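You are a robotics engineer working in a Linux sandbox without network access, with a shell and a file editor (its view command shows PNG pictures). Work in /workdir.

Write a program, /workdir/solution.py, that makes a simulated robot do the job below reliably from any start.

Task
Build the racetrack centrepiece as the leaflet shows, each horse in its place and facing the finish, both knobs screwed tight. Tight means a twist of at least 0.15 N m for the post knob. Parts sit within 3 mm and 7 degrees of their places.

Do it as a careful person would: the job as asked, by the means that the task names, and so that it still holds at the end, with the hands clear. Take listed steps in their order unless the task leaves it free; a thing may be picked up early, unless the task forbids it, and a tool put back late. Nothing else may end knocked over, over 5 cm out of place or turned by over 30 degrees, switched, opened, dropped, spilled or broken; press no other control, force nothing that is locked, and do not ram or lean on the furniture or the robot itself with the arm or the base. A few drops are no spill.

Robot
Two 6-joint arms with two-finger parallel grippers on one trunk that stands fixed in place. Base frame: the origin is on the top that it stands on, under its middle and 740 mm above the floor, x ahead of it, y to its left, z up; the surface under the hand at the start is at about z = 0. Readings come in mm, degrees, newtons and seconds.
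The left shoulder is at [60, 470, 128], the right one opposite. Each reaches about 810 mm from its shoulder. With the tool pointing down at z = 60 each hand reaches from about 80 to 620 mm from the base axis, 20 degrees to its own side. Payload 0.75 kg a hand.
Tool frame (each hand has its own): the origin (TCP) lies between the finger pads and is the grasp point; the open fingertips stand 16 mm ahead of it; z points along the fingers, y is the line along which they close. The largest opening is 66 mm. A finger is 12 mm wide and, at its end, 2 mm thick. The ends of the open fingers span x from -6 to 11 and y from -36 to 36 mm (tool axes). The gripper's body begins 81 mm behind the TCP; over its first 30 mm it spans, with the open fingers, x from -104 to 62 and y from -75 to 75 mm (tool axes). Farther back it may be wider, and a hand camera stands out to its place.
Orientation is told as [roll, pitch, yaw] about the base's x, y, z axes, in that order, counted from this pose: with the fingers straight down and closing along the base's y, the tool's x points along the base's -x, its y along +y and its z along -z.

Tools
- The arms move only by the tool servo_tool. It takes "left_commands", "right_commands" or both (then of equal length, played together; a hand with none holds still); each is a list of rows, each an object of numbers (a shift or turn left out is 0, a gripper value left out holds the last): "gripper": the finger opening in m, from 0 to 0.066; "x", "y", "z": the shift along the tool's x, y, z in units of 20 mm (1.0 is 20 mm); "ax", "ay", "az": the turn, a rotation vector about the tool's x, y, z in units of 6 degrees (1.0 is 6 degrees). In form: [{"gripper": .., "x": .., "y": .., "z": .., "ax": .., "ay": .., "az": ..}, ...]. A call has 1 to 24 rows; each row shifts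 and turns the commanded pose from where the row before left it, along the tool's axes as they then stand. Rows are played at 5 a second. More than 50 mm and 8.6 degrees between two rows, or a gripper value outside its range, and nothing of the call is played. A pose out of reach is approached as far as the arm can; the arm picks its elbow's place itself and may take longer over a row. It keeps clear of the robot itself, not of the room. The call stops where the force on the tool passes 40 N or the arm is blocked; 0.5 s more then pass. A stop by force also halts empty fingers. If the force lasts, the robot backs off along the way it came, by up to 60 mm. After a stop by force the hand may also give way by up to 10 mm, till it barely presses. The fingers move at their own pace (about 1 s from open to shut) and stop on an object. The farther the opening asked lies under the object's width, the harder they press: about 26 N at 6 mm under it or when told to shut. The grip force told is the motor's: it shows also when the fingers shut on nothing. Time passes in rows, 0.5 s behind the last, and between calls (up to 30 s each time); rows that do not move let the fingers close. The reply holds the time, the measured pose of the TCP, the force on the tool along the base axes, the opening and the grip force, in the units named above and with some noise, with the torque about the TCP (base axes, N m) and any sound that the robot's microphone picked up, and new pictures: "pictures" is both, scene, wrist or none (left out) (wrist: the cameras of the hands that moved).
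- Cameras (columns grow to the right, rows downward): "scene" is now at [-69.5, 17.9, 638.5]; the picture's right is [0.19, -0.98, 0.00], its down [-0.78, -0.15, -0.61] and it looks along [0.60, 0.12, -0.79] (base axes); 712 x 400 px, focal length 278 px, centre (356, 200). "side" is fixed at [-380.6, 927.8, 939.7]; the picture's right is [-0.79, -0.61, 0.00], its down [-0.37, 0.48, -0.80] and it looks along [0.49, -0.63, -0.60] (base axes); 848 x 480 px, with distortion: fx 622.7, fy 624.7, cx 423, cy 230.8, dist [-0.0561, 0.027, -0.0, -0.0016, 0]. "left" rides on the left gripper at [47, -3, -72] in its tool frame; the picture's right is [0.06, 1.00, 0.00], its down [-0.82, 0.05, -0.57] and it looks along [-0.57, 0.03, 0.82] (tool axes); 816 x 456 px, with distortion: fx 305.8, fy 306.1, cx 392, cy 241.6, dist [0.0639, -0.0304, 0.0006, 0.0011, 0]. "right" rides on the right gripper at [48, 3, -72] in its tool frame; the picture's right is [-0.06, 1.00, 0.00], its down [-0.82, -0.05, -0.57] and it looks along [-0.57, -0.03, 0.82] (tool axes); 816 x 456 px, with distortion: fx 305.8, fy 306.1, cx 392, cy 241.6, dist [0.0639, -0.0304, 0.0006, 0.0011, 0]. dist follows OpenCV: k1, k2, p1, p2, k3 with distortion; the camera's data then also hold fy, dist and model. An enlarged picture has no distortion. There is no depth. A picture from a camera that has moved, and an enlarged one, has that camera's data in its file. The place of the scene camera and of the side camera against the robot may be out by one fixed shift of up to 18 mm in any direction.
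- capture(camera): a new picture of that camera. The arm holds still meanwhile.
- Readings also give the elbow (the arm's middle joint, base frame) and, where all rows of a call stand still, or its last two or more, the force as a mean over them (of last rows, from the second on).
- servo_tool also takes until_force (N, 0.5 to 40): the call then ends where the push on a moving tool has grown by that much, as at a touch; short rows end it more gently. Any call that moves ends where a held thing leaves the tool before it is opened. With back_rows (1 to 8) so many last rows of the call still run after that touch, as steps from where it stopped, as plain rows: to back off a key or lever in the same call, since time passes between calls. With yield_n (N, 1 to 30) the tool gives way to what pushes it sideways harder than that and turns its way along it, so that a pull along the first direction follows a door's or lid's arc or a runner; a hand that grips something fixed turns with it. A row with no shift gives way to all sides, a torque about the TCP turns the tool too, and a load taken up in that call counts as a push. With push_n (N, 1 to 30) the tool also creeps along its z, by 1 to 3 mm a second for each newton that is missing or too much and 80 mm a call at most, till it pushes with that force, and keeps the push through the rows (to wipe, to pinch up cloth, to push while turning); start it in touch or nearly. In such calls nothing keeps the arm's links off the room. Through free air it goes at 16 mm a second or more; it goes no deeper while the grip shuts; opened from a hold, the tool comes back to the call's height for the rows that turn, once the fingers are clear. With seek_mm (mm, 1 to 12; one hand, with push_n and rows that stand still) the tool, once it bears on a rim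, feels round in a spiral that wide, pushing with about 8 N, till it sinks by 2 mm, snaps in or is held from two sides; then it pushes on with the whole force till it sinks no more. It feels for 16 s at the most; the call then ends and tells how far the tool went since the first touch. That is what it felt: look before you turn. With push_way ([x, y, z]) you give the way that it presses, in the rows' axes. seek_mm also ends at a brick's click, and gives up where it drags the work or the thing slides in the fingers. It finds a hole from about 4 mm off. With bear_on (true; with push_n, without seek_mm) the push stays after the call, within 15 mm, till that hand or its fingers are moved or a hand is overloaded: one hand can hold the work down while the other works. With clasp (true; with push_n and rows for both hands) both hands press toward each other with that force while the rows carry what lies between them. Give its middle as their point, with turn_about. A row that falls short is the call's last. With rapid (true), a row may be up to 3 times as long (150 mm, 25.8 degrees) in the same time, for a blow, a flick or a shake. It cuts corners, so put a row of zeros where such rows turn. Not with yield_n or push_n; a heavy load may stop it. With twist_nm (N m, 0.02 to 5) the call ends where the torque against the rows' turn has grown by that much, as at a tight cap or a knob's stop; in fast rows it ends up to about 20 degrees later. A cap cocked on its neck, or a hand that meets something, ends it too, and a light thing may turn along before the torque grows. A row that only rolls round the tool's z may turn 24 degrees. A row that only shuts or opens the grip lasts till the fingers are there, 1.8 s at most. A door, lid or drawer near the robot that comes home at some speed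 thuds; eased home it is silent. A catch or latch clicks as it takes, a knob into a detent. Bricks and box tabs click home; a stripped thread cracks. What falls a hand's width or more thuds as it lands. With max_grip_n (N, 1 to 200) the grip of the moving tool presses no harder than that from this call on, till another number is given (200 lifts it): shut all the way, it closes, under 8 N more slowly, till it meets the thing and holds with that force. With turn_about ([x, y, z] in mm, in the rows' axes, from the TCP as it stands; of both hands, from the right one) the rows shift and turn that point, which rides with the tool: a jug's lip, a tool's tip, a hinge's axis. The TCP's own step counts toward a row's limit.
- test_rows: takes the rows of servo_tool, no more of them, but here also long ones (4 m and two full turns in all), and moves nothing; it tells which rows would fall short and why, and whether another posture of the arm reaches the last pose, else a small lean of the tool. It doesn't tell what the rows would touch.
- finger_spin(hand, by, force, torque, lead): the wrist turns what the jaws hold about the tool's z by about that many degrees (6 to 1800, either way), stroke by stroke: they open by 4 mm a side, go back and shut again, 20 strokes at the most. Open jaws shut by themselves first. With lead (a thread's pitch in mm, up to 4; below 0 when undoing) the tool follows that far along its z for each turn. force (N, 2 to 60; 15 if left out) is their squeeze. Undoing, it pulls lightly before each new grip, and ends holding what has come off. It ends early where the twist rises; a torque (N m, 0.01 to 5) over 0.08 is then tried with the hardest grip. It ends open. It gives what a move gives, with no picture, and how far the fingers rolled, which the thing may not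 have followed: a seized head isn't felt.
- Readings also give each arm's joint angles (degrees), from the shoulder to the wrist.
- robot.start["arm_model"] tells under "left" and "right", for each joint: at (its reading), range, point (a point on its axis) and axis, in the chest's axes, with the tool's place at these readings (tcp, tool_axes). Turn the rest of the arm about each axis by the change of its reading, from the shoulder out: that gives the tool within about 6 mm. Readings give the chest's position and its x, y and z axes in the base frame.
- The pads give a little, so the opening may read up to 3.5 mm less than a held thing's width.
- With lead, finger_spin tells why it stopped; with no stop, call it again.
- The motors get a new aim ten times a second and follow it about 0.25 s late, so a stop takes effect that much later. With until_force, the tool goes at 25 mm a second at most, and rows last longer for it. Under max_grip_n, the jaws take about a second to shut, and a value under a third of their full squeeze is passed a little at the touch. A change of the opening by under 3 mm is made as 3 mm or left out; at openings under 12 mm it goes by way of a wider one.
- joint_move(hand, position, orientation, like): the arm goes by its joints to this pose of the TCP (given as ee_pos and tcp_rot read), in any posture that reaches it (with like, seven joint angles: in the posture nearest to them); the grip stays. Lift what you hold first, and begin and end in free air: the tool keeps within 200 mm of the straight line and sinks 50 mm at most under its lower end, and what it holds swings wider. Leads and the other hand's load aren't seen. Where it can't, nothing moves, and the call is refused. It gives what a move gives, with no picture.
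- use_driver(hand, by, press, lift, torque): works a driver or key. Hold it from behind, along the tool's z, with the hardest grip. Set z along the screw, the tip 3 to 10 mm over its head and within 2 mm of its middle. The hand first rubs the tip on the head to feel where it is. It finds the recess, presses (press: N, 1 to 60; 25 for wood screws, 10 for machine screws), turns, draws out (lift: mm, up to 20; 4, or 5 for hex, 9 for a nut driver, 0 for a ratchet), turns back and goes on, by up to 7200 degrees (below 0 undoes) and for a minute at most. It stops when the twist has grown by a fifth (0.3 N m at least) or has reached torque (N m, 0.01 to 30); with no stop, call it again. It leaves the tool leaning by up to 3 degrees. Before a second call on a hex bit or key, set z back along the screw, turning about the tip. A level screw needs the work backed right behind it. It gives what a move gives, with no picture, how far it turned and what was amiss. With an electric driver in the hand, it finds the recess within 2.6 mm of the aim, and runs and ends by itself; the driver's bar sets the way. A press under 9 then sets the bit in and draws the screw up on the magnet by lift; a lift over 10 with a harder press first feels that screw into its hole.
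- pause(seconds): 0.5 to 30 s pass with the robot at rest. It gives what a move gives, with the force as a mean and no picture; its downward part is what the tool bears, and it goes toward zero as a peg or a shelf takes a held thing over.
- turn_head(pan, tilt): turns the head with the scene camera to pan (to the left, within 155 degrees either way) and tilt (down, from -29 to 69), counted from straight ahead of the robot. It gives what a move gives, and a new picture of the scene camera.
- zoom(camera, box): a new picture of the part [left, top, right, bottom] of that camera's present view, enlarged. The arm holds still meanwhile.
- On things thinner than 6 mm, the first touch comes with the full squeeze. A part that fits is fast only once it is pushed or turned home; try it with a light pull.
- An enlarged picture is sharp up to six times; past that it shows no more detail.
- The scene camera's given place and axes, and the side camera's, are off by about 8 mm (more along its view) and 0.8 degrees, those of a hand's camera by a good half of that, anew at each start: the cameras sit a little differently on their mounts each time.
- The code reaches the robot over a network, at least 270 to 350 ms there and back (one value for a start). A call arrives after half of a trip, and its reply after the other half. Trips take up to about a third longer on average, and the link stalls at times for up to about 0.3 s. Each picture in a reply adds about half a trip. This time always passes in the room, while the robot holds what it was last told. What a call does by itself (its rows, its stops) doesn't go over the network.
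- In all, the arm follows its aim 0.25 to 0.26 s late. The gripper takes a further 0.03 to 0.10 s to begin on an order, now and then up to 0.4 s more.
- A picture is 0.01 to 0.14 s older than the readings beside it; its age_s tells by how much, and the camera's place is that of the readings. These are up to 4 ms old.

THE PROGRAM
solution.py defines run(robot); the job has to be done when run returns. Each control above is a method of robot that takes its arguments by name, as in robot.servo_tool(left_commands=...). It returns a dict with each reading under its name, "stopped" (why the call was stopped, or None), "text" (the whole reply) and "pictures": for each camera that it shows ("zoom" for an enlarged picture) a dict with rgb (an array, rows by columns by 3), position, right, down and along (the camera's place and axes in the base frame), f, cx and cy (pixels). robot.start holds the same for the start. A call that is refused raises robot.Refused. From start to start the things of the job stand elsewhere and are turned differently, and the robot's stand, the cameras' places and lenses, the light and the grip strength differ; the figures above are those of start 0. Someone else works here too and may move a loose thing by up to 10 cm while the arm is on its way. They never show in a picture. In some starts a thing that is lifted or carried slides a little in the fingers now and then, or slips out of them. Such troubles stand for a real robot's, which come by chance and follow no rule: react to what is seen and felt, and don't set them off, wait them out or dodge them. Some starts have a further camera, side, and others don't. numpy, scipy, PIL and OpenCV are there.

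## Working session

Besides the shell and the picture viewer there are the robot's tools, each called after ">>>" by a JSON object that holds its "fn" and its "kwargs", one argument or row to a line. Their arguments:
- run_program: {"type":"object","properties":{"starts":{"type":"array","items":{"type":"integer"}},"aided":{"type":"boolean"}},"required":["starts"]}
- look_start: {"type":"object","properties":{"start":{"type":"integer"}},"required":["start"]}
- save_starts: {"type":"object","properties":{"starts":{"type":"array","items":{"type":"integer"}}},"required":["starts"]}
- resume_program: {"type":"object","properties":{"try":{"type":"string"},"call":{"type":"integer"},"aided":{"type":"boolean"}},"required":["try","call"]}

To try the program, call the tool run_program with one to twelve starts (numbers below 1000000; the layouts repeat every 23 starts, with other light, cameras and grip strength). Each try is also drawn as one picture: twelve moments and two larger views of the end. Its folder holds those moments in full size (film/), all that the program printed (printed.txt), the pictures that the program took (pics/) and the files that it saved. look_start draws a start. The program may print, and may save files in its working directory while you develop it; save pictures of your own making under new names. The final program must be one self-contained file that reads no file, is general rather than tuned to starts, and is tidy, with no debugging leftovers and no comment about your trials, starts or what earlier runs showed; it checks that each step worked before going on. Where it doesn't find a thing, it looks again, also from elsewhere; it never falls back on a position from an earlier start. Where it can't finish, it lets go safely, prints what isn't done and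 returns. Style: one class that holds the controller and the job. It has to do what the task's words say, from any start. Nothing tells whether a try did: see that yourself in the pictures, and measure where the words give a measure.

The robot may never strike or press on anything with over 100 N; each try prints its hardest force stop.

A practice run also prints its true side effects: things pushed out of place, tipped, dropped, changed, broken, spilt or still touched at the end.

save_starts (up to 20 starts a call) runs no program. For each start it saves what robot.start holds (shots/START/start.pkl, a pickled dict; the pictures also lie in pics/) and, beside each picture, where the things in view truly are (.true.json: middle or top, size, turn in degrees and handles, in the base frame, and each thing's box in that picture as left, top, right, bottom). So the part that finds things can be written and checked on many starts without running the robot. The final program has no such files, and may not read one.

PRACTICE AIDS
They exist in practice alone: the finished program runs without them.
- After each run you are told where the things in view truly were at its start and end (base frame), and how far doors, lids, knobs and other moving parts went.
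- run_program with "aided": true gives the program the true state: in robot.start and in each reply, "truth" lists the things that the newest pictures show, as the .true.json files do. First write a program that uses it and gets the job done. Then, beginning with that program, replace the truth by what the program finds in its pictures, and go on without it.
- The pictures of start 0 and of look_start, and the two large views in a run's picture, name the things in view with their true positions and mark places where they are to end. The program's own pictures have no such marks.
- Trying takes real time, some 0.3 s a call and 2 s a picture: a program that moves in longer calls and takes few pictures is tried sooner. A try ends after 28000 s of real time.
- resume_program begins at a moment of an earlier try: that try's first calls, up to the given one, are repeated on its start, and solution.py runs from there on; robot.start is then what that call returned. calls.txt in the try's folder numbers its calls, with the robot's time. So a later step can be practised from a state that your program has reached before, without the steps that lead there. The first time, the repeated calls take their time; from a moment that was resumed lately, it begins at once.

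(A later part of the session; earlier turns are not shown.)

>>> {"fn": "run_program", "kwargs": {
  "starts": [1046,2001,2002,2003,2004,2005,2006,2007,2008,2009,2010,2012]
}}

```text
start 1046: the program ran to its end; ended at 2032 s after 1288 calls; force stops 0; side effects: none; picture: runs/038_start1046/film.png
truly, at the start (base frame, mm): track fence middle [364.0, 471.0, 30.0], turned -99.0 degrees; track fence middle [413.0, 463.0, 30.0], turned -99.0 degrees; track fence middle [462.0, 455.0, 30.0], turned -99.0 degrees; track fence middle [512.0, 447.0, 30.0], turned -99.0 degrees; red racehorse middle [364.0, -119.0, 38.0], turned -94.0 degrees; blue racehorse middle [264.0, -112.0, 38.0], turned -94.0 degrees; yellow racehorse middle [413.0, -123.0, 38.0], turned -94.0 degrees; purple racehorse middle [314.0, -116.0, 38.0], turned -94.0 degrees; finish post middle [405.0, 565.0, 73.0], turned -99.0 degrees; finish post middle [484.0, 553.0, 73.0], turned -99.0 degrees; finish banner middle [546.0, -257.0, 13.0], turned -132.0 degrees; rose bush middle [252.0, -302.0, 26.0], turned -41.0 degrees; rose bush middle [337.0, -299.0, 13.0], turned 24.0 degrees; podium middle [568.0, -131.0, 16.0], turned -12.0 degrees; gold trophy middle [491.0, 670.0, 21.0], turned 31.0 degrees; post knob middle [258.0, 394.0, 12.0], turned 51.0 degrees
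truly, at the end (base frame, mm): track fence middle [288.0, 280.0, 32.0], turned 86.0 degrees; track fence middle [457.0, 268.0, 32.0], turned -94.0 degrees; track fence middle [278.0, 145.0, 32.0], turned -94.0 degrees; track fence middle [447.0, 133.0, 32.0], turned -94.0 degrees; red racehorse middle [344.0, 103.0, 40.0], turned -94.0 degrees; blue racehorse middle [420.0, 193.0, 40.0], turned -94.0 degrees; yellow racehorse middle [317.0, 225.0, 40.0], turned -94.0 degrees; purple racehorse middle [391.0, 290.0, 40.0], turned -94.0 degrees; finish post middle [441.0, 31.0, 75.0], turned -98.0 degrees; finish post middle [271.0, 43.0, 75.0], turned 172.0 degrees; finish banner middle [356.0, 36.0, 118.0], turned 176.0 degrees; rose bush middle [497.0, 257.0, 35.0], turned 35.0 degrees; rose bush middle [486.0, 98.0, 35.0], turned 41.0 degrees; podium middle [492.0, 178.0, 25.0], turned 109.0 degrees; gold trophy middle [493.0, 178.0, 55.0], turned -3.0 degrees; post knob middle [441.0, 31.0, 146.0], turned 143.0 degrees
left [] t 2029.9

start 2001: the program ran to its end; ended at 1898 s after 1258 calls; force stops 0; side effects: none; picture: runs/038_start2001/film.png
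truly, at the start (base frame, mm): track fence middle [202.0, 368.0, 30.0], turned -93.0 degrees; track fence middle [252.0, 365.0, 30.0], turned -93.0 degrees; track fence middle [302.0, 362.0, 30.0], turned -93.0 degrees; track fence middle [352.0, 359.0, 30.0], turned -93.0 degrees; red racehorse middle [397.0, -226.0, 38.0], turned -96.0 degrees; blue racehorse middle [298.0, -215.0, 38.0], turned -96.0 degrees; yellow racehorse middle [447.0, -232.0, 38.0], turned -96.0 degrees; purple racehorse middle [348.0, -221.0, 38.0], turned -96.0 degrees; finish post middle [233.0, 467.0, 73.0], turned -93.0 degrees; finish post middle [313.0, 462.0, 73.0], turned -93.0 degrees; finish banner middle [566.0, -274.0, 13.0], turned 85.0 degrees; rose bush middle [253.0, -305.0, 26.0], turned -115.0 degrees; rose bush middle [200.0, -360.0, 26.0], turned -3.0 degrees; podium middle [151.0, -272.0, 16.0], turned -160.0 degrees; gold trophy middle [654.0, 333.0, 21.0], turned 103.0 degrees; post knob middle [506.0, 542.0, 12.0], turned 87.0 degrees
truly, at the end (base frame, mm): track fence middle [266.0, 43.0, 32.0], turned -93.0 degrees; track fence middle [443.0, 168.0, 32.0], turned -94.0 degrees; track fence middle [273.0, 177.0, 32.0], turned 87.0 degrees; track fence middle [435.0, 33.0, 32.0], turned -93.0 degrees; red racehorse middle [332.0, 1.0, 40.0], turned -93.0 degrees; blue racehorse middle [406.0, 92.0, 40.0], turned -93.0 degrees; yellow racehorse middle [303.0, 123.0, 40.0], turned -93.0 degrees; purple racehorse middle [377.0, 189.0, 40.0], turned -93.0 degrees; finish post middle [429.0, -70.0, 75.0], turned 83.0 degrees; finish post middle [260.0, -60.0, 75.0], turned 173.0 degrees; finish banner middle [345.0, -65.0, 118.0], turned -3.0 degrees; rose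 bush middle [483.0, 158.0, 35.0], turned -48.0 degrees; rose bush middle [475.0, -2.0, 35.0], turned -48.0 degrees; podium middle [478.0, 78.0, 25.0], turned -58.0 degrees; gold trophy middle [479.0, 78.0, 55.0], turned 115.0 degrees; post knob middle [260.0, -60.0, 146.0], turned -78.0 degrees
left [] t 1896.2

start 2002: the program ran to its end; ended at 1709 s after 1142 calls; force stops 0; side effects: none; picture: runs/038_start2002/film.png
truly, at the start (base frame, mm): track fence middle [234.0, 364.0, 30.0], turned -91.0 degrees; track fence middle [284.0, 362.0, 30.0], turned -91.0 degrees; track fence middle [334.0, 361.0, 30.0], turned -91.0 degrees; track fence middle [384.0, 360.0, 30.0], turned -91.0 degrees; red racehorse middle [422.0, -205.0, 38.0], turned -93.0 degrees; blue racehorse middle [322.0, -199.0, 38.0], turned -93.0 degrees; yellow racehorse middle [472.0, -207.0, 38.0], turned -93.0 degrees; purple racehorse middle [372.0, -202.0, 38.0], turned -93.0 degrees; finish post middle [261.0, 463.0, 73.0], turned -91.0 degrees; finish post middle [341.0, 461.0, 73.0], turned -91.0 degrees; finish banner middle [615.0, -303.0, 13.0], turned -80.0 degrees; rose bush middle [595.0, -368.0, 13.0], turned -128.0 degrees; rose bush middle [115.0, -306.0, 26.0], turned -4.0 degrees; podium middle [223.0, -288.0, 16.0], turned -155.0 degrees; gold trophy middle [503.0, 529.0, 21.0], turned -90.0 degrees; post knob middle [333.0, 552.0, 12.0], turned 21.0 degrees
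truly, at the end (base frame, mm): track fence middle [265.0, 62.0, 32.0], turned -93.0 degrees; track fence middle [443.0, 187.0, 32.0], turned -93.0 degrees; track fence middle [273.0, 196.0, 32.0], turned 87.0 degrees; track fence middle [435.0, 52.0, 32.0], turned -93.0 degrees; red racehorse middle [331.0, 20.0, 40.0], turned -93.0 degrees; blue racehorse middle [407.0, 111.0, 40.0], turned -93.0 degrees; yellow racehorse middle [303.0, 142.0, 40.0], turned -93.0 degrees; purple racehorse middle [377.0, 208.0, 40.0], turned -93.0 degrees; finish post middle [429.0, -50.0, 75.0], turned 173.0 degrees; finish post middle [260.0, -41.0, 75.0], turned 173.0 degrees; finish banner middle [344.0, -46.0, 118.0], turned 177.0 degrees; rose bush middle [474.0, 17.0, 35.0], turned 132.0 degrees; rose bush middle [483.0, 177.0, 35.0], turned 42.0 degrees; podium middle [478.0, 97.0, 25.0], turned -45.0 degrees; gold trophy middle [479.0, 97.0, 55.0], turned -135.0 degrees; post knob middle [260.0, -41.0, 146.0], turned 90.0 degrees
left [] t 1706.5

start 2003: the program ran to its end; ended at 5178 s after 2446 calls; force stops 0; side effects: none; picture: runs/038_start2003/film.png
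truly, at the start (base frame, mm): track fence middle [232.0, 270.0, 30.0], turned -92.0 degrees; track fence middle [282.0, 268.0, 30.0], turned -92.0 degrees; track fence middle [332.0, 267.0, 30.0], turned -92.0 degrees; track fence middle [382.0, 265.0, 30.0], turned -92.0 degrees; red racehorse middle [384.0, -281.0, 38.0], turned -96.0 degrees; blue racehorse middle [285.0, -271.0, 38.0], turned -96.0 degrees; yellow racehorse middle [434.0, -286.0, 38.0], turned -96.0 degrees; purple racehorse middle [335.0, -276.0, 38.0], turned -96.0 degrees; finish post middle [260.0, 369.0, 73.0], turned -92.0 degrees; finish post middle [340.0, 367.0, 73.0], turned -92.0 degrees; finish banner middle [573.0, -340.0, 13.0], turned 62.0 degrees; rose bush middle [122.0, -220.0, 26.0], turned 47.0 degrees; rose bush middle [414.0, -501.0, 26.0], turned 170.0 degrees; podium middle [46.0, -282.0, 16.0], turned -98.0 degrees; gold trophy middle [358.0, 455.0, 21.0], turned 6.0 degrees; post knob middle [467.0, 342.0, 12.0], turned 91.0 degrees
truly, at the end (base frame, mm): track fence middle [405.0, -35.0, 32.0], turned 94.0 degrees; track fence middle [395.0, 101.0, 32.0], turned -86.0 degrees; track fence middle [225.0, 87.0, 32.0], turned 94.0 degrees; track fence middle [235.0, -47.0, 32.0], turned -86.0 degrees; red racehorse middle [306.0, -80.0, 40.0], turned -86.0 degrees; blue racehorse middle [369.0, 20.0, 40.0], turned -86.0 degrees; yellow racehorse middle [262.0, 37.0, 40.0], turned -86.0 degrees; purple racehorse middle [327.0, 113.0, 40.0], turned -86.0 degrees; finish post middle [413.0, -137.0, 75.0], turned 91.0 degrees; finish post middle [244.0, -150.0, 75.0], turned 94.0 degrees; finish banner middle [328.0, -143.0, 118.0], turned 5.0 degrees; rose bush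 middle [437.0, 96.0, 35.0], turned 51.0 degrees; rose bush middle [448.0, -64.0, 35.0], turned -162.0 degrees; podium middle [442.0, 16.0, 25.0], turned -16.0 degrees; gold trophy middle [442.0, 15.0, 55.0], turned -81.0 degrees; post knob middle [446.0, -93.0, 32.0], turned -139.0 degrees
left ['knob'] t 5175.4

start 2004: the program ran to its end; ended at 1631 s after 989 calls; force stops 0; side effects: none; picture: runs/038_start2004/film.png
truly, at the start (base frame, mm): track fence middle [259.0, 501.0, 30.0], turned -87.0 degrees; track fence middle [309.0, 504.0, 30.0], turned -87.0 degrees; track fence middle [359.0, 507.0, 30.0], turned -87.0 degrees; track fence middle [409.0, 510.0, 30.0], turned -87.0 degrees; red racehorse middle [381.0, -65.0, 38.0], turned -85.0 degrees; blue racehorse middle [281.0, -73.0, 38.0], turned -85.0 degrees; yellow racehorse middle [431.0, -61.0, 38.0], turned -85.0 degrees; purple racehorse middle [331.0, -69.0, 38.0], turned -85.0 degrees; finish post middle [279.0, 602.0, 73.0], turned -87.0 degrees; finish post middle [358.0, 607.0, 73.0], turned -87.0 degrees; finish banner middle [610.0, -229.0, 13.0], turned -95.0 degrees; rose bush middle [88.0, -26.0, 26.0], turned 114.0 degrees; rose bush middle [130.0, -190.0, 26.0], turned -144.0 degrees; podium middle [67.0, -212.0, 16.0], turned 81.0 degrees; gold trophy middle [564.0, 530.0, 21.0], turned 5.0 degrees; post knob middle [643.0, 446.0, 12.0], turned -154.0 degrees
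truly, at the end (base frame, mm): track fence middle [447.0, 165.0, 32.0], turned -93.0 degrees; track fence middle [284.0, 309.0, 32.0], turned 87.0 degrees; track fence middle [454.0, 301.0, 32.0], turned -93.0 degrees; track fence middle [277.0, 175.0, 32.0], turned -93.0 degrees; red racehorse middle [343.0, 133.0, 40.0], turned -93.0 degrees; blue racehorse middle [418.0, 224.0, 40.0], turned -93.0 degrees; yellow racehorse middle [315.0, 255.0, 40.0], turned -93.0 degrees; purple racehorse middle [388.0, 321.0, 40.0], turned -93.0 degrees; finish post middle [441.0, 63.0, 75.0], turned -97.0 degrees; finish post middle [271.0, 72.0, 75.0], turned 173.0 degrees; finish banner middle [356.0, 67.0, 118.0], turned -3.0 degrees; rose bush middle [494.0, 290.0, 35.0], turned 131.0 degrees; rose bush middle [485.0, 130.0, 35.0], turned -73.0 degrees; podium middle [490.0, 210.0, 25.0], turned 66.0 degrees; gold trophy middle [489.0, 210.0, 55.0], turned -43.0 degrees; post knob middle [271.0, 72.0, 146.0], turned -28.0 degrees
left [] t 1628.1

start 2005: the program ran to its end; ended at 1438 s after 974 calls; force stops 0; side effects: none; picture: runs/038_start2005/film.png
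truly, at the start (base frame, mm): track fence middle [230.0, 304.0, 30.0], turned -89.0 degrees; track fence middle [280.0, 305.0, 30.0], turned -89.0 degrees; track fence middle [330.0, 306.0, 30.0], turned -89.0 degrees; track fence middle [380.0, 306.0, 30.0], turned -89.0 degrees; red racehorse middle [352.0, -278.0, 38.0], turned -89.0 degrees; blue racehorse middle [252.0, -280.0, 38.0], turned -89.0 degrees; yellow racehorse middle [402.0, -276.0, 38.0], turned -89.0 degrees; purple racehorse middle [302.0, -279.0, 38.0], turned -89.0 degrees; finish post middle [253.0, 405.0, 73.0], turned -89.0 degrees; finish post middle [333.0, 406.0, 73.0], turned -89.0 degrees; finish banner middle [536.0, -310.0, 13.0], turned 146.0 degrees; rose bush middle [180.0, -353.0, 26.0], turned 95.0 degrees; rose bush middle [542.0, -440.0, 26.0], turned 20.0 degrees; podium middle [312.0, -499.0, 16.0], turned 77.0 degrees; gold trophy middle [550.0, 304.0, 21.0], turned 4.0 degrees; post knob middle [469.0, 279.0, 12.0], turned -57.0 degrees
truly, at the end (base frame, mm): track fence middle [243.0, -22.0, 32.0], turned -89.0 degrees; track fence middle [409.0, 117.0, 32.0], turned -89.0 degrees; track fence middle [240.0, 113.0, 32.0], turned 91.0 degrees; track fence middle [413.0, -19.0, 32.0], turned -89.0 degrees; red racehorse middle [311.0, -59.0, 40.0], turned -89.0 degrees; blue racehorse middle [379.0, 38.0, 40.0], turned -89.0 degrees; yellow racehorse middle [274.0, 60.0, 40.0], turned -89.0 degrees; purple racehorse middle [342.0, 132.0, 40.0], turned -89.0 degrees; finish post middle [415.0, -121.0, 75.0], turned 88.0 degrees; finish post middle [245.0, -126.0, 75.0], turned -93.0 degrees; finish banner middle [330.0, -124.0, 118.0], turned -179.0 degrees;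 rose bush middle [455.0, -51.0, 35.0], turned 67.0 degrees; rose bush middle [450.0, 110.0, 35.0], turned 144.0 degrees; podium middle [452.0, 29.0, 25.0], turned -129.0 degrees; gold trophy middle [453.0, 29.0, 55.0], turned -25.0 degrees; post knob middle [245.0, -126.0, 146.0], turned 88.0 degrees
left [] t 1435.3

start 2006: the program ran to its end; ended at 1448 s after 960 calls; force stops 0; side effects: none; picture: runs/038_start2006/film.png
truly, at the start (base frame, mm): track fence middle [202.0, 335.0, 30.0], turned -106.0 degrees; track fence middle [250.0, 321.0, 30.0], turned -106.0 degrees; track fence middle [298.0, 307.0, 30.0], turned -106.0 degrees; track fence middle [346.0, 292.0, 30.0], turned -106.0 degrees; red racehorse middle [313.0, -299.0, 38.0], turned -90.0 degrees; blue racehorse middle [213.0, -299.0, 38.0], turned -90.0 degrees; yellow racehorse middle [363.0, -299.0, 38.0], turned -90.0 degrees; purple racehorse middle [263.0, -299.0, 38.0], turned -90.0 degrees; finish post middle [255.0, 424.0, 73.0], turned -106.0 degrees; finish post middle [331.0, 401.0, 73.0], turned -106.0 degrees; finish banner middle [551.0, -362.0, 13.0], turned -103.0 degrees; rose bush middle [125.0, -138.0, 26.0], turned -33.0 degrees; rose bush middle [405.0, -521.0, 26.0], turned -171.0 degrees; podium middle [358.0, -404.0, 23.0], turned -90.0 degrees; gold trophy middle [459.0, 402.0, 21.0], turned -102.0 degrees; post knob middle [574.0, 404.0, 12.0], turned -146.0 degrees
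truly, at the end (base frame, mm): track fence middle [433.0, -26.0, 32.0], turned 93.0 degrees; track fence middle [425.0, 109.0, 32.0], turned -87.0 degrees; track fence middle [256.0, 99.0, 32.0], turned 94.0 degrees; track fence middle [264.0, -36.0, 32.0], turned -87.0 degrees; red racehorse middle [333.0, -70.0, 40.0], turned -87.0 degrees; blue racehorse middle [398.0, 30.0, 40.0], turned -87.0 degrees; yellow racehorse middle [292.0, 49.0, 40.0], turned -87.0 degrees; purple racehorse middle [358.0, 123.0, 40.0], turned -86.0 degrees; finish post middle [439.0, -128.0, 75.0], turned 180.0 degrees; finish post middle [270.0, -138.0, 75.0], turned -91.0 degrees; finish banner middle [355.0, -134.0, 118.0], turned -177.0 degrees; rose bush middle [466.0, 104.0, 35.0], turned 34.0 degrees; rose bush middle [476.0, -56.0, 35.0], turned -123.0 degrees; podium middle [471.0, 23.0, 25.0], turned 80.0 degrees; gold trophy middle [471.0, 23.0, 55.0], turned -114.0 degrees; post knob middle [270.0, -138.0, 147.0], turned 72.0 degrees
left [] t 1445.7

start 2007: the program ran to its end; ended at 1416 s after 961 calls; force stops 0; side effects: none; picture: runs/038_start2007/film.png
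truly, at the start (base frame, mm): track fence middle [172.0, 322.0, 30.0], turned -125.0 degrees; track fence middle [213.0, 294.0, 30.0], turned -125.0 degrees; track fence middle [254.0, 265.0, 30.0], turned -125.0 degrees; track fence middle [295.0, 236.0, 30.0], turned -125.0 degrees; red racehorse middle [315.0, -324.0, 38.0], turned -92.0 degrees; blue racehorse middle [215.0, -320.0, 38.0], turned -92.0 degrees; yellow racehorse middle [365.0, -326.0, 38.0], turned -92.0 degrees; purple racehorse middle [265.0, -322.0, 38.0], turned -92.0 degrees; finish post middle [250.0, 390.0, 73.0], turned -125.0 degrees; finish post middle [315.0, 344.0, 73.0], turned -125.0 degrees; finish banner middle [578.0, -354.0, 13.0], turned 115.0 degrees; rose bush middle [97.0, -266.0, 26.0], turned 48.0 degrees; rose bush middle [437.0, -307.0, 26.0], turned 124.0 degrees; podium middle [467.0, -391.0, 16.0], turned 17.0 degrees; gold trophy middle [451.0, 443.0, 21.0], turned 110.0 degrees; post knob middle [537.0, 362.0, 12.0], turned 128.0 degrees
truly, at the end (base frame, mm): track fence middle [391.0, -70.0, 32.0], turned 87.0 degrees; track fence middle [397.0, 65.0, 32.0], turned -93.0 degrees; track fence middle [222.0, -62.0, 32.0], turned -93.0 degrees; track fence middle [228.0, 72.0, 32.0], turned -93.0 degrees; red racehorse middle [288.0, -103.0, 40.0], turned -92.0 degrees; blue racehorse middle [362.0, -11.0, 40.0], turned -93.0 degrees; yellow racehorse middle [258.0, 18.0, 40.0], turned -93.0 degrees; purple racehorse middle [331.0, 86.0, 40.0], turned -93.0 degrees; finish post middle [387.0, -172.0, 75.0], turned 84.0 degrees; finish post middle [217.0, -165.0, 75.0], turned -97.0 degrees; finish banner middle [302.0, -169.0, 118.0], turned 178.0 degrees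; rose bush middle [430.0, -105.0, 35.0], turned 11.0 degrees; rose bush middle [438.0, 55.0, 36.0], turned -109.0 degrees; podium middle [434.0, -24.0, 25.0], turned -171.0 degrees; gold trophy middle [434.0, -25.0, 55.0], turned 91.0 degrees; post knob middle [387.0, -172.0, 146.0], turned 64.0 degrees
left [] t 1413.7

start 2008: the program ran to its end; ended at 1334 s after 909 calls; force stops 0; side effects: none; picture: runs/038_start2008/film.png
truly, at the start (base frame, mm): track fence middle [265.0, 292.0, 30.0], turned -93.0 degrees; track fence middle [315.0, 290.0, 30.0], turned -93.0 degrees; track fence middle [365.0, 288.0, 30.0], turned -93.0 degrees; track fence middle [415.0, 285.0, 30.0], turned -93.0 degrees; red racehorse middle [363.0, -270.0, 38.0], turned -91.0 degrees; blue racehorse middle [264.0, -268.0, 38.0], turned -91.0 degrees; yellow racehorse middle [413.0, -271.0, 38.0], turned -91.0 degrees; purple racehorse middle [313.0, -269.0, 38.0], turned -91.0 degrees; finish post middle [295.0, 391.0, 73.0], turned -93.0 degrees; finish post middle [375.0, 387.0, 73.0], turned -93.0 degrees; finish banner middle [517.0, -337.0, 13.0], turned 111.0 degrees; rose bush middle [35.0, -83.0, 26.0], turned -170.0 degrees; rose bush middle [92.0, -334.0, 26.0], turned 143.0 degrees; podium middle [363.0, -489.0, 16.0], turned 128.0 degrees; gold trophy middle [87.0, 206.0, 21.0], turned -74.0 degrees; post knob middle [548.0, 292.0, 12.0], turned 170.0 degrees
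truly, at the end (base frame, mm): track fence middle [401.0, -36.0, 32.0], turned 86.0 degrees; track fence middle [231.0, -24.0, 32.0], turned -94.0 degrees; track fence middle [410.0, 98.0, 32.0], turned -94.0 degrees; track fence middle [240.0, 110.0, 32.0], turned -94.0 degrees; red racehorse middle [296.0, -67.0, 40.0], turned -94.0 degrees; blue racehorse middle [373.0, 23.0, 40.0], turned -94.0 degrees; yellow racehorse middle [269.0, 55.0, 40.0], turned -94.0 degrees; purple racehorse middle [344.0, 120.0, 40.0], turned -94.0 degrees; finish post middle [224.0, -127.0, 75.0], turned 172.0 degrees; finish post middle [393.0, -139.0, 75.0], turned 82.0 degrees; finish banner middle [309.0, -133.0, 118.0], turned 176.0 degrees; rose bush middle [450.0, 88.0, 35.0], turned 40.0 degrees; rose bush middle [439.0, -73.0, 35.0], turned -111.0 degrees; podium middle [445.0, 8.0, 25.0], turned -26.0 degrees; gold trophy middle [445.0, 8.0, 55.0], turned -77.0 degrees; post knob middle [393.0, -139.0, 146.0], turned 66.0 degrees
left [] t 1331.8

start 2009: the program ran to its end; ended at 1580 s after 1211 calls; force stops 0; side effects: none; picture: runs/038_start2009/film.png
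truly, at the start (base frame, mm): track fence middle [187.0, 357.0, 30.0], turned -95.0 degrees; track fence middle [237.0, 353.0, 30.0], turned -95.0 degrees; track fence middle [286.0, 349.0, 30.0], turned -95.0 degrees; track fence middle [336.0, 345.0, 30.0], turned -95.0 degrees; red racehorse middle [265.0, -225.0, 38.0], turned -86.0 degrees; blue racehorse middle [165.0, -233.0, 38.0], turned -86.0 degrees; yellow racehorse middle [315.0, -221.0, 38.0], turned -86.0 degrees; purple racehorse middle [215.0, -229.0, 38.0], turned -86.0 degrees; finish post middle [220.0, 454.0, 73.0], turned -95.0 degrees; finish post middle [299.0, 448.0, 73.0], turned -95.0 degrees; finish banner middle [511.0, -332.0, 13.0], turned 6.0 degrees; rose bush middle [548.0, -262.0, 26.0], turned 149.0 degrees; rose bush middle [138.0, -330.0, 26.0], turned 32.0 degrees; podium middle [464.0, -223.0, 16.0], turned -118.0 degrees; gold trophy middle [415.0, 321.0, 21.0], turned -156.0 degrees; post knob middle [203.0, 542.0, 12.0], turned -66.0 degrees
truly, at the end (base frame, mm): track fence middle [331.0, 31.0, 32.0], turned -88.0 degrees; track fence middle [161.0, 24.0, 32.0], turned -88.0 degrees; track fence middle [325.0, 166.0, 32.0], turned -88.0 degrees; track fence middle [156.0, 159.0, 32.0], turned -88.0 degrees; red racehorse middle [230.0, -11.0, 40.0], turned -88.0 degrees; blue racehorse middle [297.0, 87.0, 40.0], turned -88.0 degrees; yellow racehorse middle [191.0, 108.0, 40.0], turned -87.0 degrees; purple racehorse middle [258.0, 180.0, 40.0], turned -88.0 degrees; finish post middle [335.0, -72.0, 75.0], turned 89.0 degrees; finish post middle [165.0, -79.0, 75.0], turned 178.0 degrees; finish banner middle [250.0, -75.0, 118.0], turned 3.0 degrees; rose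 bush middle [372.0, -1.0, 35.0], turned 122.0 degrees; rose bush middle [366.0, 160.0, 35.0], turned 100.0 degrees; podium middle [370.0, 79.0, 25.0], turned 135.0 degrees; gold trophy middle [370.0, 79.0, 55.0], turned 133.0 degrees; post knob middle [165.0, -79.0, 146.0], turned -113.0 degrees
left [] t 1577.2

start 2010: the program ran to its end; ended at 1473 s after 999 calls; force stops 0; side effects: none; picture: runs/038_start2010/film.png
truly, at the start (base frame, mm): track fence middle [208.0, 382.0, 30.0], turned -114.0 degrees; track fence middle [254.0, 361.0, 30.0], turned -114.0 degrees; track fence middle [299.0, 340.0, 30.0], turned -114.0 degrees; track fence middle [345.0, 320.0, 30.0], turned -114.0 degrees; red racehorse middle [347.0, -258.0, 38.0], turned -90.0 degrees; blue racehorse middle [247.0, -258.0, 38.0], turned -90.0 degrees; yellow racehorse middle [397.0, -257.0, 38.0], turned -90.0 degrees; purple racehorse middle [297.0, -258.0, 38.0], turned -90.0 degrees; finish post middle [272.0, 462.0, 73.0], turned -114.0 degrees; finish post middle [345.0, 429.0, 73.0], turned -114.0 degrees; finish banner middle [558.0, -333.0, 13.0], turned -18.0 degrees; rose bush middle [285.0, -462.0, 26.0], turned -163.0 degrees; rose bush middle [533.0, -442.0, 26.0], turned -128.0 degrees; podium middle [132.0, -352.0, 16.0], turned -33.0 degrees; gold trophy middle [516.0, 458.0, 21.0], turned 19.0 degrees; post knob middle [454.0, 280.0, 12.0], turned 117.0 degrees
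truly, at the end (base frame, mm): track fence middle [240.0, -17.0, 32.0], turned -92.0 degrees; track fence middle [415.0, 111.0, 32.0], turned -92.0 degrees; track fence middle [245.0, 118.0, 32.0], turned 88.0 degrees; track fence middle [410.0, -24.0, 32.0], turned -92.0 degrees; red racehorse middle [306.0, -58.0, 40.0], turned -92.0 degrees; blue racehorse middle [380.0, 34.0, 40.0], turned -92.0 degrees; yellow racehorse middle [276.0, 63.0, 40.0], turned -92.0 degrees; purple racehorse middle [349.0, 131.0, 40.0], turned -92.0 degrees; finish post middle [406.0, -127.0, 75.0], turned -96.0 degrees; finish post middle [236.0, -120.0, 75.0], turned 173.0 degrees; finish banner middle [320.0, -124.0, 118.0], turned -2.0 degrees; rose bush middle [455.0, 101.0, 35.0], turned -36.0 degrees; rose bush middle [449.0, -59.0, 35.0], turned -109.0 degrees; podium middle [452.0, 21.0, 25.0], turned 114.0 degrees; gold trophy middle [451.0, 22.0, 55.0], turned -12.0 degrees; post knob middle [406.0, -127.0, 146.0], turned 77.0 degrees
left [] t 1470.7

start 2012: the program ran to its end; ended at 1792 s after 1135 calls; force stops 0; side effects: none; picture: runs/038_start2012/film.png
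truly, at the start (base frame, mm): track fence middle [364.0, 471.0, 30.0], turned -99.0 degrees; track fence middle [413.0, 463.0, 30.0], turned -99.0 degrees; track fence middle [462.0, 455.0, 30.0], turned -99.0 degrees; track fence middle [512.0, 447.0, 30.0], turned -99.0 degrees; red racehorse middle [364.0, -119.0, 38.0], turned -94.0 degrees; blue racehorse middle [264.0, -112.0, 38.0], turned -94.0 degrees; yellow racehorse middle [413.0, -123.0, 38.0], turned -94.0 degrees; purple racehorse middle [314.0, -116.0, 38.0], turned -94.0 degrees; finish post middle [405.0, 565.0, 73.0], turned -99.0 degrees; finish post middle [484.0, 553.0, 73.0], turned -99.0 degrees; finish banner middle [546.0, -257.0, 13.0], turned -132.0 degrees; rose bush middle [252.0, -302.0, 26.0], turned -41.0 degrees; rose bush middle [337.0, -299.0, 13.0], turned 24.0 degrees; podium middle [568.0, -131.0, 16.0], turned -12.0 degrees; gold trophy middle [491.0, 670.0, 21.0], turned 31.0 degrees; post knob middle [258.0, 394.0, 12.0], turned 51.0 degrees
truly, at the end (base frame, mm): track fence middle [288.0, 280.0, 32.0], turned 86.0 degrees; track fence middle [448.0, 133.0, 32.0], turned -94.0 degrees; track fence middle [457.0, 268.0, 32.0], turned -94.0 degrees; track fence middle [278.0, 145.0, 32.0], turned -94.0 degrees; red racehorse middle [343.0, 103.0, 40.0], turned -94.0 degrees; blue racehorse middle [420.0, 192.0, 40.0], turned -94.0 degrees; yellow racehorse middle [317.0, 224.0, 40.0], turned -94.0 degrees; purple racehorse middle [392.0, 290.0, 40.0], turned -93.0 degrees; finish post middle [441.0, 31.0, 75.0], turned 172.0 degrees; finish post middle [271.0, 42.0, 75.0], turned 172.0 degrees; finish banner middle [356.0, 36.0, 118.0], turned 177.0 degrees; rose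 bush middle [497.0, 257.0, 35.0], turned 41.0 degrees; rose bush middle [486.0, 98.0, 35.0], turned 42.0 degrees; podium middle [492.0, 178.0, 25.0], turned 91.0 degrees; gold trophy middle [491.0, 177.0, 55.0], turned -34.0 degrees; post knob middle [441.0, 31.0, 146.0], turned 105.0 degrees
left [] t 1789.5
```

```bash
cd /workdir; for d in runs/038_*; do echo "== $d"; grep -E "TROUBLE|turned" $d/log.txt | cut -c1-150 | head -40; done
```

```text
== runs/038_start1046
[519] TROUBLE the trophy is not where it was
[732] TROUBLE the knob slipped out
  turned 2129.0 True
  turned 1989.0 True
== runs/038_start2001
[411] TROUBLE the podium was missed
  turned 2124.0 True
  turned 1981.0 True
== runs/038_start2002
  turned 2139.0 True
  turned 1995.0 True
== runs/038_start2003
[311] TROUBLE the bush slipped out
[659] TROUBLE the knob does not sit
[696] TROUBLE the knob slipped out
[770] TROUBLE the knob does not sit
[829] TROUBLE the knob does not sit
[907] TROUBLE the knob does not sit
  turned 1973.0 True
[1111] TROUBLE no knob can be taken
[1445] TROUBLE a knob was not found
[1475] TROUBLE no knob can be taken
[1505] TROUBLE no knob can be taken
[1833] TROUBLE a knob was not found
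[1863] TROUBLE no knob can be taken
[1893] TROUBLE no knob can be taken
[2139] TROUBLE no knob can be taken
[2440] TROUBLE a knob was not found
== runs/038_start2004
  turned 2141.0 True
  turned 1983.0 True
== runs/038_start2005
  turned 1983.0 True
  turned 1975.0 True
== runs/038_start2006
  turned 1969.0 True
  turned 1986.0 True
== runs/038_start2007
  turned 1992.0 True
  turned 1976.0 True
== runs/038_start2008
  turned 1973.0 True
  turned 1979.0 True
== runs/038_start2009
[411] TROUBLE the trophy is not where it was
  turned 1976.0 True
  turned 1981.0 True
== runs/038_start2010
  turned 1983.0 True
[759] TROUBLE the knob is not where it was
  turned 1971.0 True
== runs/038_start2012
  turned 2138.0 True
  turned 1977.0 True
```

View /workdir/runs/038_start2003/film.png

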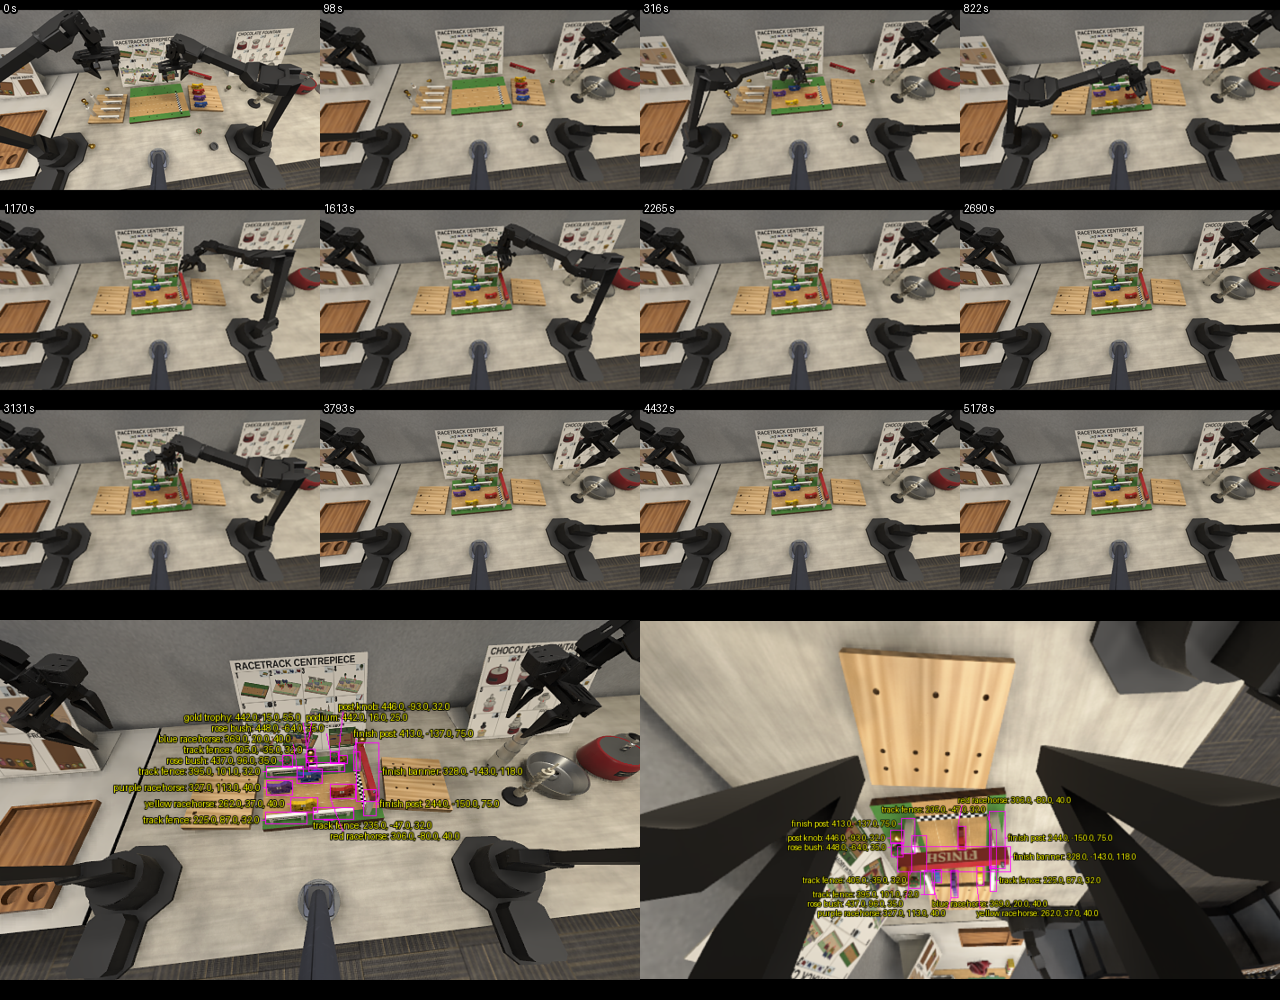

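```bash
cd /workdir && cat src/65_screw.py src/70_job.py; awk '/banner/{f=1} f' runs/038_start2003/log.txt | grep -n "" | sed -n 1,10p | cut -c1-170; grep -n -E "^\[" runs/038_start2003/log.txt | awk -F'[][]' '$2>560 && $2<1120' | cut -c1-170
```

```text
    # ------------------------------------------------------------ screwing a knob down

    def plan_stroke(self, part, knob):
        """The hand, grasp and angles that give a knob a long turn with little lean, or None."""
        angles, strokes = np.arange(0, 720, 6.0), []
        for hand, lean in product(HANDS, (0, 5, -5, 10, -10, 16, -16, 23, -23)):
            grasp = frame(turn(1, lean) @ TOOL_DOWN, (0, 0, 16)) @ shift(z=4 - FINGERTIPS)
            tools = round_about(knob, grasp, angles)
            free = np.all([self.has_room(hand, part, shift(z=rise) @ tools @ shift(z=-back), KNOB_OPENING)
                           for rise, back in ((-THREAD, 0), (2, 0), (0, KNOB_APPROACH))], 0)
            for first, after in np.flatnonzero(np.diff(np.r_[False, free, False])).reshape(-1, 2):
                start, end = angles[first], angles[after - 1]
                strokes.append(Record(hand=hand, grasp=grasp, start=start, end=end, worth=end - start - 4 * abs(lean)))
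        return max((stroke for stroke in strokes if stroke.end > stroke.start + 20), key=lambda s: s.worth, default=None)

    def orbit(self, hand, knob, grasp, start, end):
        """Carries the tool round a knob's axis from one angle to another."""
        if not grasp[:2, 2:].any():
            return self.roll(hand, end - start)
        angles = np.linspace(start, end, int(abs(end - start) / 8) + 2)[1:]
        return self.follow(hand, self.inverse(hand, round_about(knob, grasp, angles)), rest=1)

    def catch_thread(self, hand):
        """Gives a knob that has been set on its stud a first turn under a light push."""
        held = self.arm[hand].held
        knob = shift(*(self.tool(hand) @ held.in_hand)[:3, 3])
        grasp, angles = inv(knob) @ self.tool(hand), np.arange(6, 250, 6.0)
        tools = round_about(knob, grasp @ shift(z=-KNOB_APPROACH), angles)
        free = np.minimum.accumulate(self.has_room(hand, held.part, tools, KNOB_OPENING))
        if free.any():
            self.orbit(hand, shift(z=-1.2) @ knob, grasp, 0, angles[free][-1])
        print("  catch", 6 * free.sum(), (inv(knob) @ self.tool(hand) @ held.in_hand)[:3, 3], self.reading[hand + "_force"])  #D

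    def wind(self, stroke, knob, twists):
        """Turns a gripped knob until it is tight or the stroke ends, and notes the twists felt; gives the last angle."""
        hand, angle = stroke.hand, stroke.start
        while angle < stroke.end and not self.is_tight(twists):
            step = min(20 if twists[-1] < SEATING else 3, stroke.end - angle)
            self.orbit(hand, knob, stroke.grasp, angle, angle + step)
            twists.append(-self.tool(hand)[:3, 2] @ self.reading[hand + "_torque"])
            angle += step
        print("  wind %.0f" % (angle - stroke.start), np.array(twists[-8:]), (inv(knob) @ self.tool(hand))[:3, 3], self.opening(hand))  #D
        return angle

    @staticmethod
    def is_tight(twists):
        return min(twists[-2:]) > WELL_TIGHT or min(twists[-5:]) > TIGHT

    def tighten(self, part, place):
        """Screws a knob down its stud, stroke by stroke, until the wrist feels it tight."""
        seat = self.pose_of(place)[2, 3]
        stroke = self.plan_stroke(part, shift(*part.pose[:3, 3]))
        if stroke is None:
            raise Trouble("no hand can turn the knob")
        hand, grasp = stroke.hand, frame(turn(2, -stroke.start)) @ stroke.grasp
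        print(f"[{self.ncall}] TIGHTEN", hand, angle_between(grasp[:3, 2], (0, 0, -1)).round(), stroke.start, stroke.end, "t", self.reading["t"])  #D
        self.park(OTHER[hand])
        self.travel(hand, self.inverse(hand, shift(*part.pose[:3, 3]) @ grasp @ shift(z=-KNOB_APPROACH)), KNOB_OPENING)
        twists, seen, turned = [0.0], [], 0
        while turned < 1.5 * 360 * THREAD / PITCH and not part.tight:
            view = self.wrist_view(hand)
            fit = fit_shape(part.kind.shape, part.pose, [(view, self.screens(view, [part]))], (2.5, 2.5, 0.4, 0, 0, 0), passes=4)
            print("  knob %.2f" % fit.score, (fit.pose - part.pose)[:3, 3])  #D
            if fit.score < 0.4:
                self.back_off(hand, KNOB_APPROACH)
                raise Trouble("the knob is not on its stud", lost=part)
            seen.append(fit.pose[:2, 3])
            knob = shift(*(seen[0] + seen[-1]) / 2, part.pose[2, 3])
            if not turned:
                self.glide(hand, knob @ grasp, speed=8)
            self.nudge(hand, knob @ grasp)
            self.settle_on(hand, knob @ grasp, [(0, 0, 12)], 0.9, 2)
            self.grip(hand, 0)
            angle = self.wind(stroke, knob, twists)
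            self.grip(hand, KNOB_OPENING)
            turned += angle - stroke.start
            part.pose[2, 3] = max(part.pose[2, 3] - (angle - stroke.start) / 360 * PITCH, seat)
            part.tight = self.is_tight(twists)
            if not part.tight:
                self.orbit(hand, knob, stroke.grasp, angle, stroke.start)
        print("  turned", turned, part.tight)  #D
        self.back_off(hand, KNOB_APPROACH, rest=1)
        self.check_seat(hand, part, place, self.pose_of(place), 2.5)

    # ------------------------------------------------------------ the job

    def holder(self):
        return next((hand for hand in HANDS if self.arm[hand].held), None)

    def part_at(self, step):
        return next((part for part in self.parts if part.step == step), None)

    def unfinished(self):
        return [step for step in STEPS if not self.part_at(step) or step[0] == "knob" and not self.part_at(step).tight]

    @staticmethod
    def forget(part):
        vars(part).update(last=part.last if part.pose is None else part.pose, pose=None, plugged=False, step=None, tight=False)

    def sits(self, part, step, slack=2.0):
        """Whether a part's known pose is a step's place."""
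        place = self.place_of(step)
        off = min(amount(inv(self.pose_of(place) @ part.kind.symmetry) @ part.pose), key=norm)
        return (part.name == step[0] and norm(off[:2]) < 2 + slack and -5 < off[2] < slack + THREAD * place.screwed
                and norm(off[3:5]) < 4 + slack and abs(off[5]) < 6 + slack)

    def fetch(self, step):
        """Takes up the handiest loose part for a step; one that was lost is looked for first."""
        loose = [part for part in self.parts if part.name == step[0] and part.step is None]
        lost = [part for part in loose if part.pose is None]
        if len(lost) == len(loose) or any(part.last is not None for part in lost):
            part = max(lost, key=lambda part: part.last is not None)
            try:
                self.locate(part)
            finally:
                part.last = None
            return
        loose = [part for part in loose if part.pose is not None]
        for part in loose:
            if self.sits(part, step):
                print("  SITS already")  #D
                vars(part).update(step=step, plugged=True, pose=self.pose_of(self.place_of(step)) if step[0] != "knob" else part.pose)
                return
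        plans = [self.plan_pick(part, self.place_of(step)) for part in loose]
        plan = min(filter(None, plans), key=lambda plan: plan.cost - 100 * self.on_board(plan.part), default=None)
        part = plan.part if plan else loose[0]
        misses = sum(norm((tool - part.pose)[:3, 3]) < part.kind.shape.radius + 10 for _, tool in self.failed)
        if (plan is None or misses > 3) and part.examined and self.depth_of(part) < 4 and (shove := self.plan_shove(part)):
            print(f"[{self.ncall}] SHOVE", shove.hand, amount(shove.start), (shove.end - shove.start)[:3, 3])  #D
            self.shove(part, shove)
            plan = None
        if plan is None:
            raise Trouble(f"no {step[0]} can be taken", lost=part)
        print(f"[{self.ncall}] PICK {step[0]} {plan.hand} slant {angle_between(plan.tool[:3, 2], (0, 0, -1)):.0f} width {plan.width} skew {amount(plan.skew)[3]:.0f} cost {plan.cost:.1f} at", plan.part.pose[:3, 3], "t", self.reading["t"])  #D
        self.park(OTHER[plan.hand])
        self.pick(plan)

    def on_board(self, part):
        return depth_in(BOARD, carry(inv(self.board) @ part.pose, part.kind.shape.corners)).min() < 10

    def advance(self, step):
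        """Makes the next move towards a step."""
        goal, hand = self.place_of(step), self.holder()
        if hand is None:
            if self.part_at(step):
                self.tighten(self.part_at(step), goal)
                self.tamp(next(part for part in self.parts if part.name == "banner"))
            else:
                self.fetch(step)
            return
        part = self.arm[hand].held.part
        self.park(OTHER[hand])
        move = self.plan_carry(hand, goal) if part.name == step[0] and not self.part_at(step) else None
        if move is None:
            self.lay_down(hand)
            return
        print(f"[{self.ncall}] MOVE {hand} cost {move.cost:.1f}", "handover" if move.place is None else "goal" if move.place is goal else move.place.pose[:3, 3], "t", self.reading["t"])  #D
        if move.place is None:
            self.hand_over(hand, move)
        else:
            self.put(hand, move.place, move.twist)
            part.step = step if move.place is goal else None

    def inspect(self):
        """Looks from three sides whether all that was built still stands; what does not is forgotten."""
        for hand in HANDS:
            self.park(hand)
        self.follow_board()
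        built = [part for part in self.parts if part.step]
        if built:
            corners = np.concatenate([carry(part.pose, part.kind.shape.corners) for part in built])
            views = [self.zoom(camera, corners) for camera in CAMERAS]
            for part in built:
                fits = [fit_shape(part.kind.shape, part.pose, [(view, self.screens(view, [part]))], (2, 2, 2, 0, 0, 0))
                        for view in views]
                print("  stands", part.name, *["%.2f/%.2f" % (fit.score, fit.share) for fit in fits])  #D
                if sum(fit.score * fit.share for fit in fits) <= 0.45 * sum(fit.share for fit in fits):
                    self.forget(part)

    def build(self):
        """Works through the leaflet's steps, always on the first that is not done, and looks the work over after any mishap."""
        doubtful, mishaps = False, 0
        for _ in range(MOST_MOVES):
            try:
                if doubtful or not self.unfinished():
                    doubtful = False
                    self.inspect()
                if not self.unfinished() or mishaps > MOST_MISHAPS:
                    return
                self.advance(self.unfinished()[0])
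                self.progress()  #D
            except Trouble as trouble:
                print(f"[{self.ncall}] TROUBLE", trouble)  #D
                doubtful, mishaps = True, mishaps + trouble.weight
                if trouble.lost:
                    self.forget(trouble.lost)
            except ValueError:  # A picture gave a fit nothing to work on.
                print(f"[{self.ncall}] TROUBLE CRASH", traceback.format_exc())  #D
                doubtful, mishaps = True, mishaps + 4

    def prepare(self):
        """Finds the board, calibrates on it and finds the parts; tells whether that worked."""
        try:
            for hand in HANDS:
                self.wake(hand)
            self.find_board()
            for hand in HANDS:
                self.calibrate(hand)
            for camera in CAMERAS:
                self.balance(camera)
            self.survey()
        except Trouble as trouble:
            print("Could not begin:", trouble)
            return False
        return True

    def withdraw(self):
        """Leaves both hands empty and clear of the work."""
        for hand in 2 * sorted(HANDS, key=lambda hand: self.arm[hand].held is None):
            try:
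                if self.arm[hand].held:
                    self.lay_down(hand)
                self.park(hand)
            except Trouble as trouble:
                print("While clearing the hands:", trouble)

    def work(self):
        if any(self.prepare() for _ in range(3)):
            self.build()
            self.withdraw()
        for name, place, _ in self.unfinished():
            print(f"Not done: the {name} at {place[:2]} on the board")
1:[517] PICK banner right slant 0 width 18 skew 0 cost 0.1 at [ 578.48 -347.49   -2.76] t 853.2
2:  look banner 0.93 0.70 [-0.63  3.01 -0.97  0.    0.   -0.09]
3:  settle [-0.14  0.67 -0.25] 0.68
4:  grip 17.2 of 18
5:  held 0.96 [(159, 0.96)] [-1.62  0.32  0.27 -0.07 -0.41  0.12]
6:[526] MOVE right cost 0.1 goal t 872.3
7:  board 0.76 [0.03 0.17 0.   0.   0.   0.04]
8:  error 0.85 [(116, 0.85)] [ 0.02  0.04  0.08  0.    0.   -0.04]
9:  error 0.76 [(180, 0.66), (117, 0.82), (191, 0.75), (150, 0.88)] [ 0.14  0.41 -0.24  0.39 -0.   -0.05]
10:  error 0.71 [(114, 0.71), (85, 0.73), (298, 0.63), (308, 0.77)] [ 2.15  1.45 -2.39 -0.1  -0.03  0.16]
564:[563] MOVE left cost 9.8 handover t 929.0
570:[576] MOVE right cost 4.2 [120.  60.   0.] t 955.7
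574:[631] PICK knob right slant 0 width 25 skew 0 cost 0.1 at [120.  60.   0.] t 969.3
580:[638] MOVE right cost 0.6 goal t 999.0
604:[659] TROUBLE the knob does not sit
624:[677] LOCATE knob t 1039.8
630:[687] PICK knob right slant 40 width 16 skew 0 cost 13.1 at [ 417.9  -199.86   24.85] t 1075.7
636:[694] MOVE right cost 9.2 handover t 1096.1
638:[696] TROUBLE the knob slipped out
658:[713] LOCATE knob t 1106.4
664:[727] PICK knob right slant 33 width 25 skew -24 cost 24.6 at [ 506.21 -119.66    7.45] t 1152.3
671:[735] MOVE right cost 5.4 [120.  60.   0.] t 1177.7
675:[745] PICK knob right slant 0 width 25 skew 0 cost 0.1 at [120.  60.   0.] t 1198.5
681:[752] MOVE right cost 0.3 goal t 1211.1
702:[770] TROUBLE the knob does not sit
722:[788] LOCATE knob t 1247.2
728:[802] PICK knob right slant 0 width 25 skew 0 cost 5.0 at [ 447.04 -107.08   20.18] t 1296.7
734:[810] MOVE right cost 0.2 goal t 1324.3
755:[829] TROUBLE the knob does not sit
775:[847] LOCATE knob t 1365.0
781:[861] PICK knob left slant 48 width 25 skew 0 cost 11.1 at [ 96.04 351.26  12.82] t 1414.9
787:[871] MOVE left cost 9.5 [120.  60.   0.] t 1447.0
791:[880] PICK knob right slant 0 width 25 skew 0 cost 0.1 at [120.  60.   0.] t 1467.7
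797:[889] MOVE right cost 0.6 goal t 1490.0
818:[907] TROUBLE the knob does not sit
838:[925] LOCATE knob t 1527.3
844:[938] PICK knob right slant 0 width 25 skew 0 cost 0.3 at [ 422.82 -136.36  130.79] t 1578.5
850:[945] MOVE right cost 0.6 goal t 1599.7
871:[963] TIGHTEN right 0.0 150.0 480.0 t 1625.1
899:[1111] TROUBLE no knob can be taken
```

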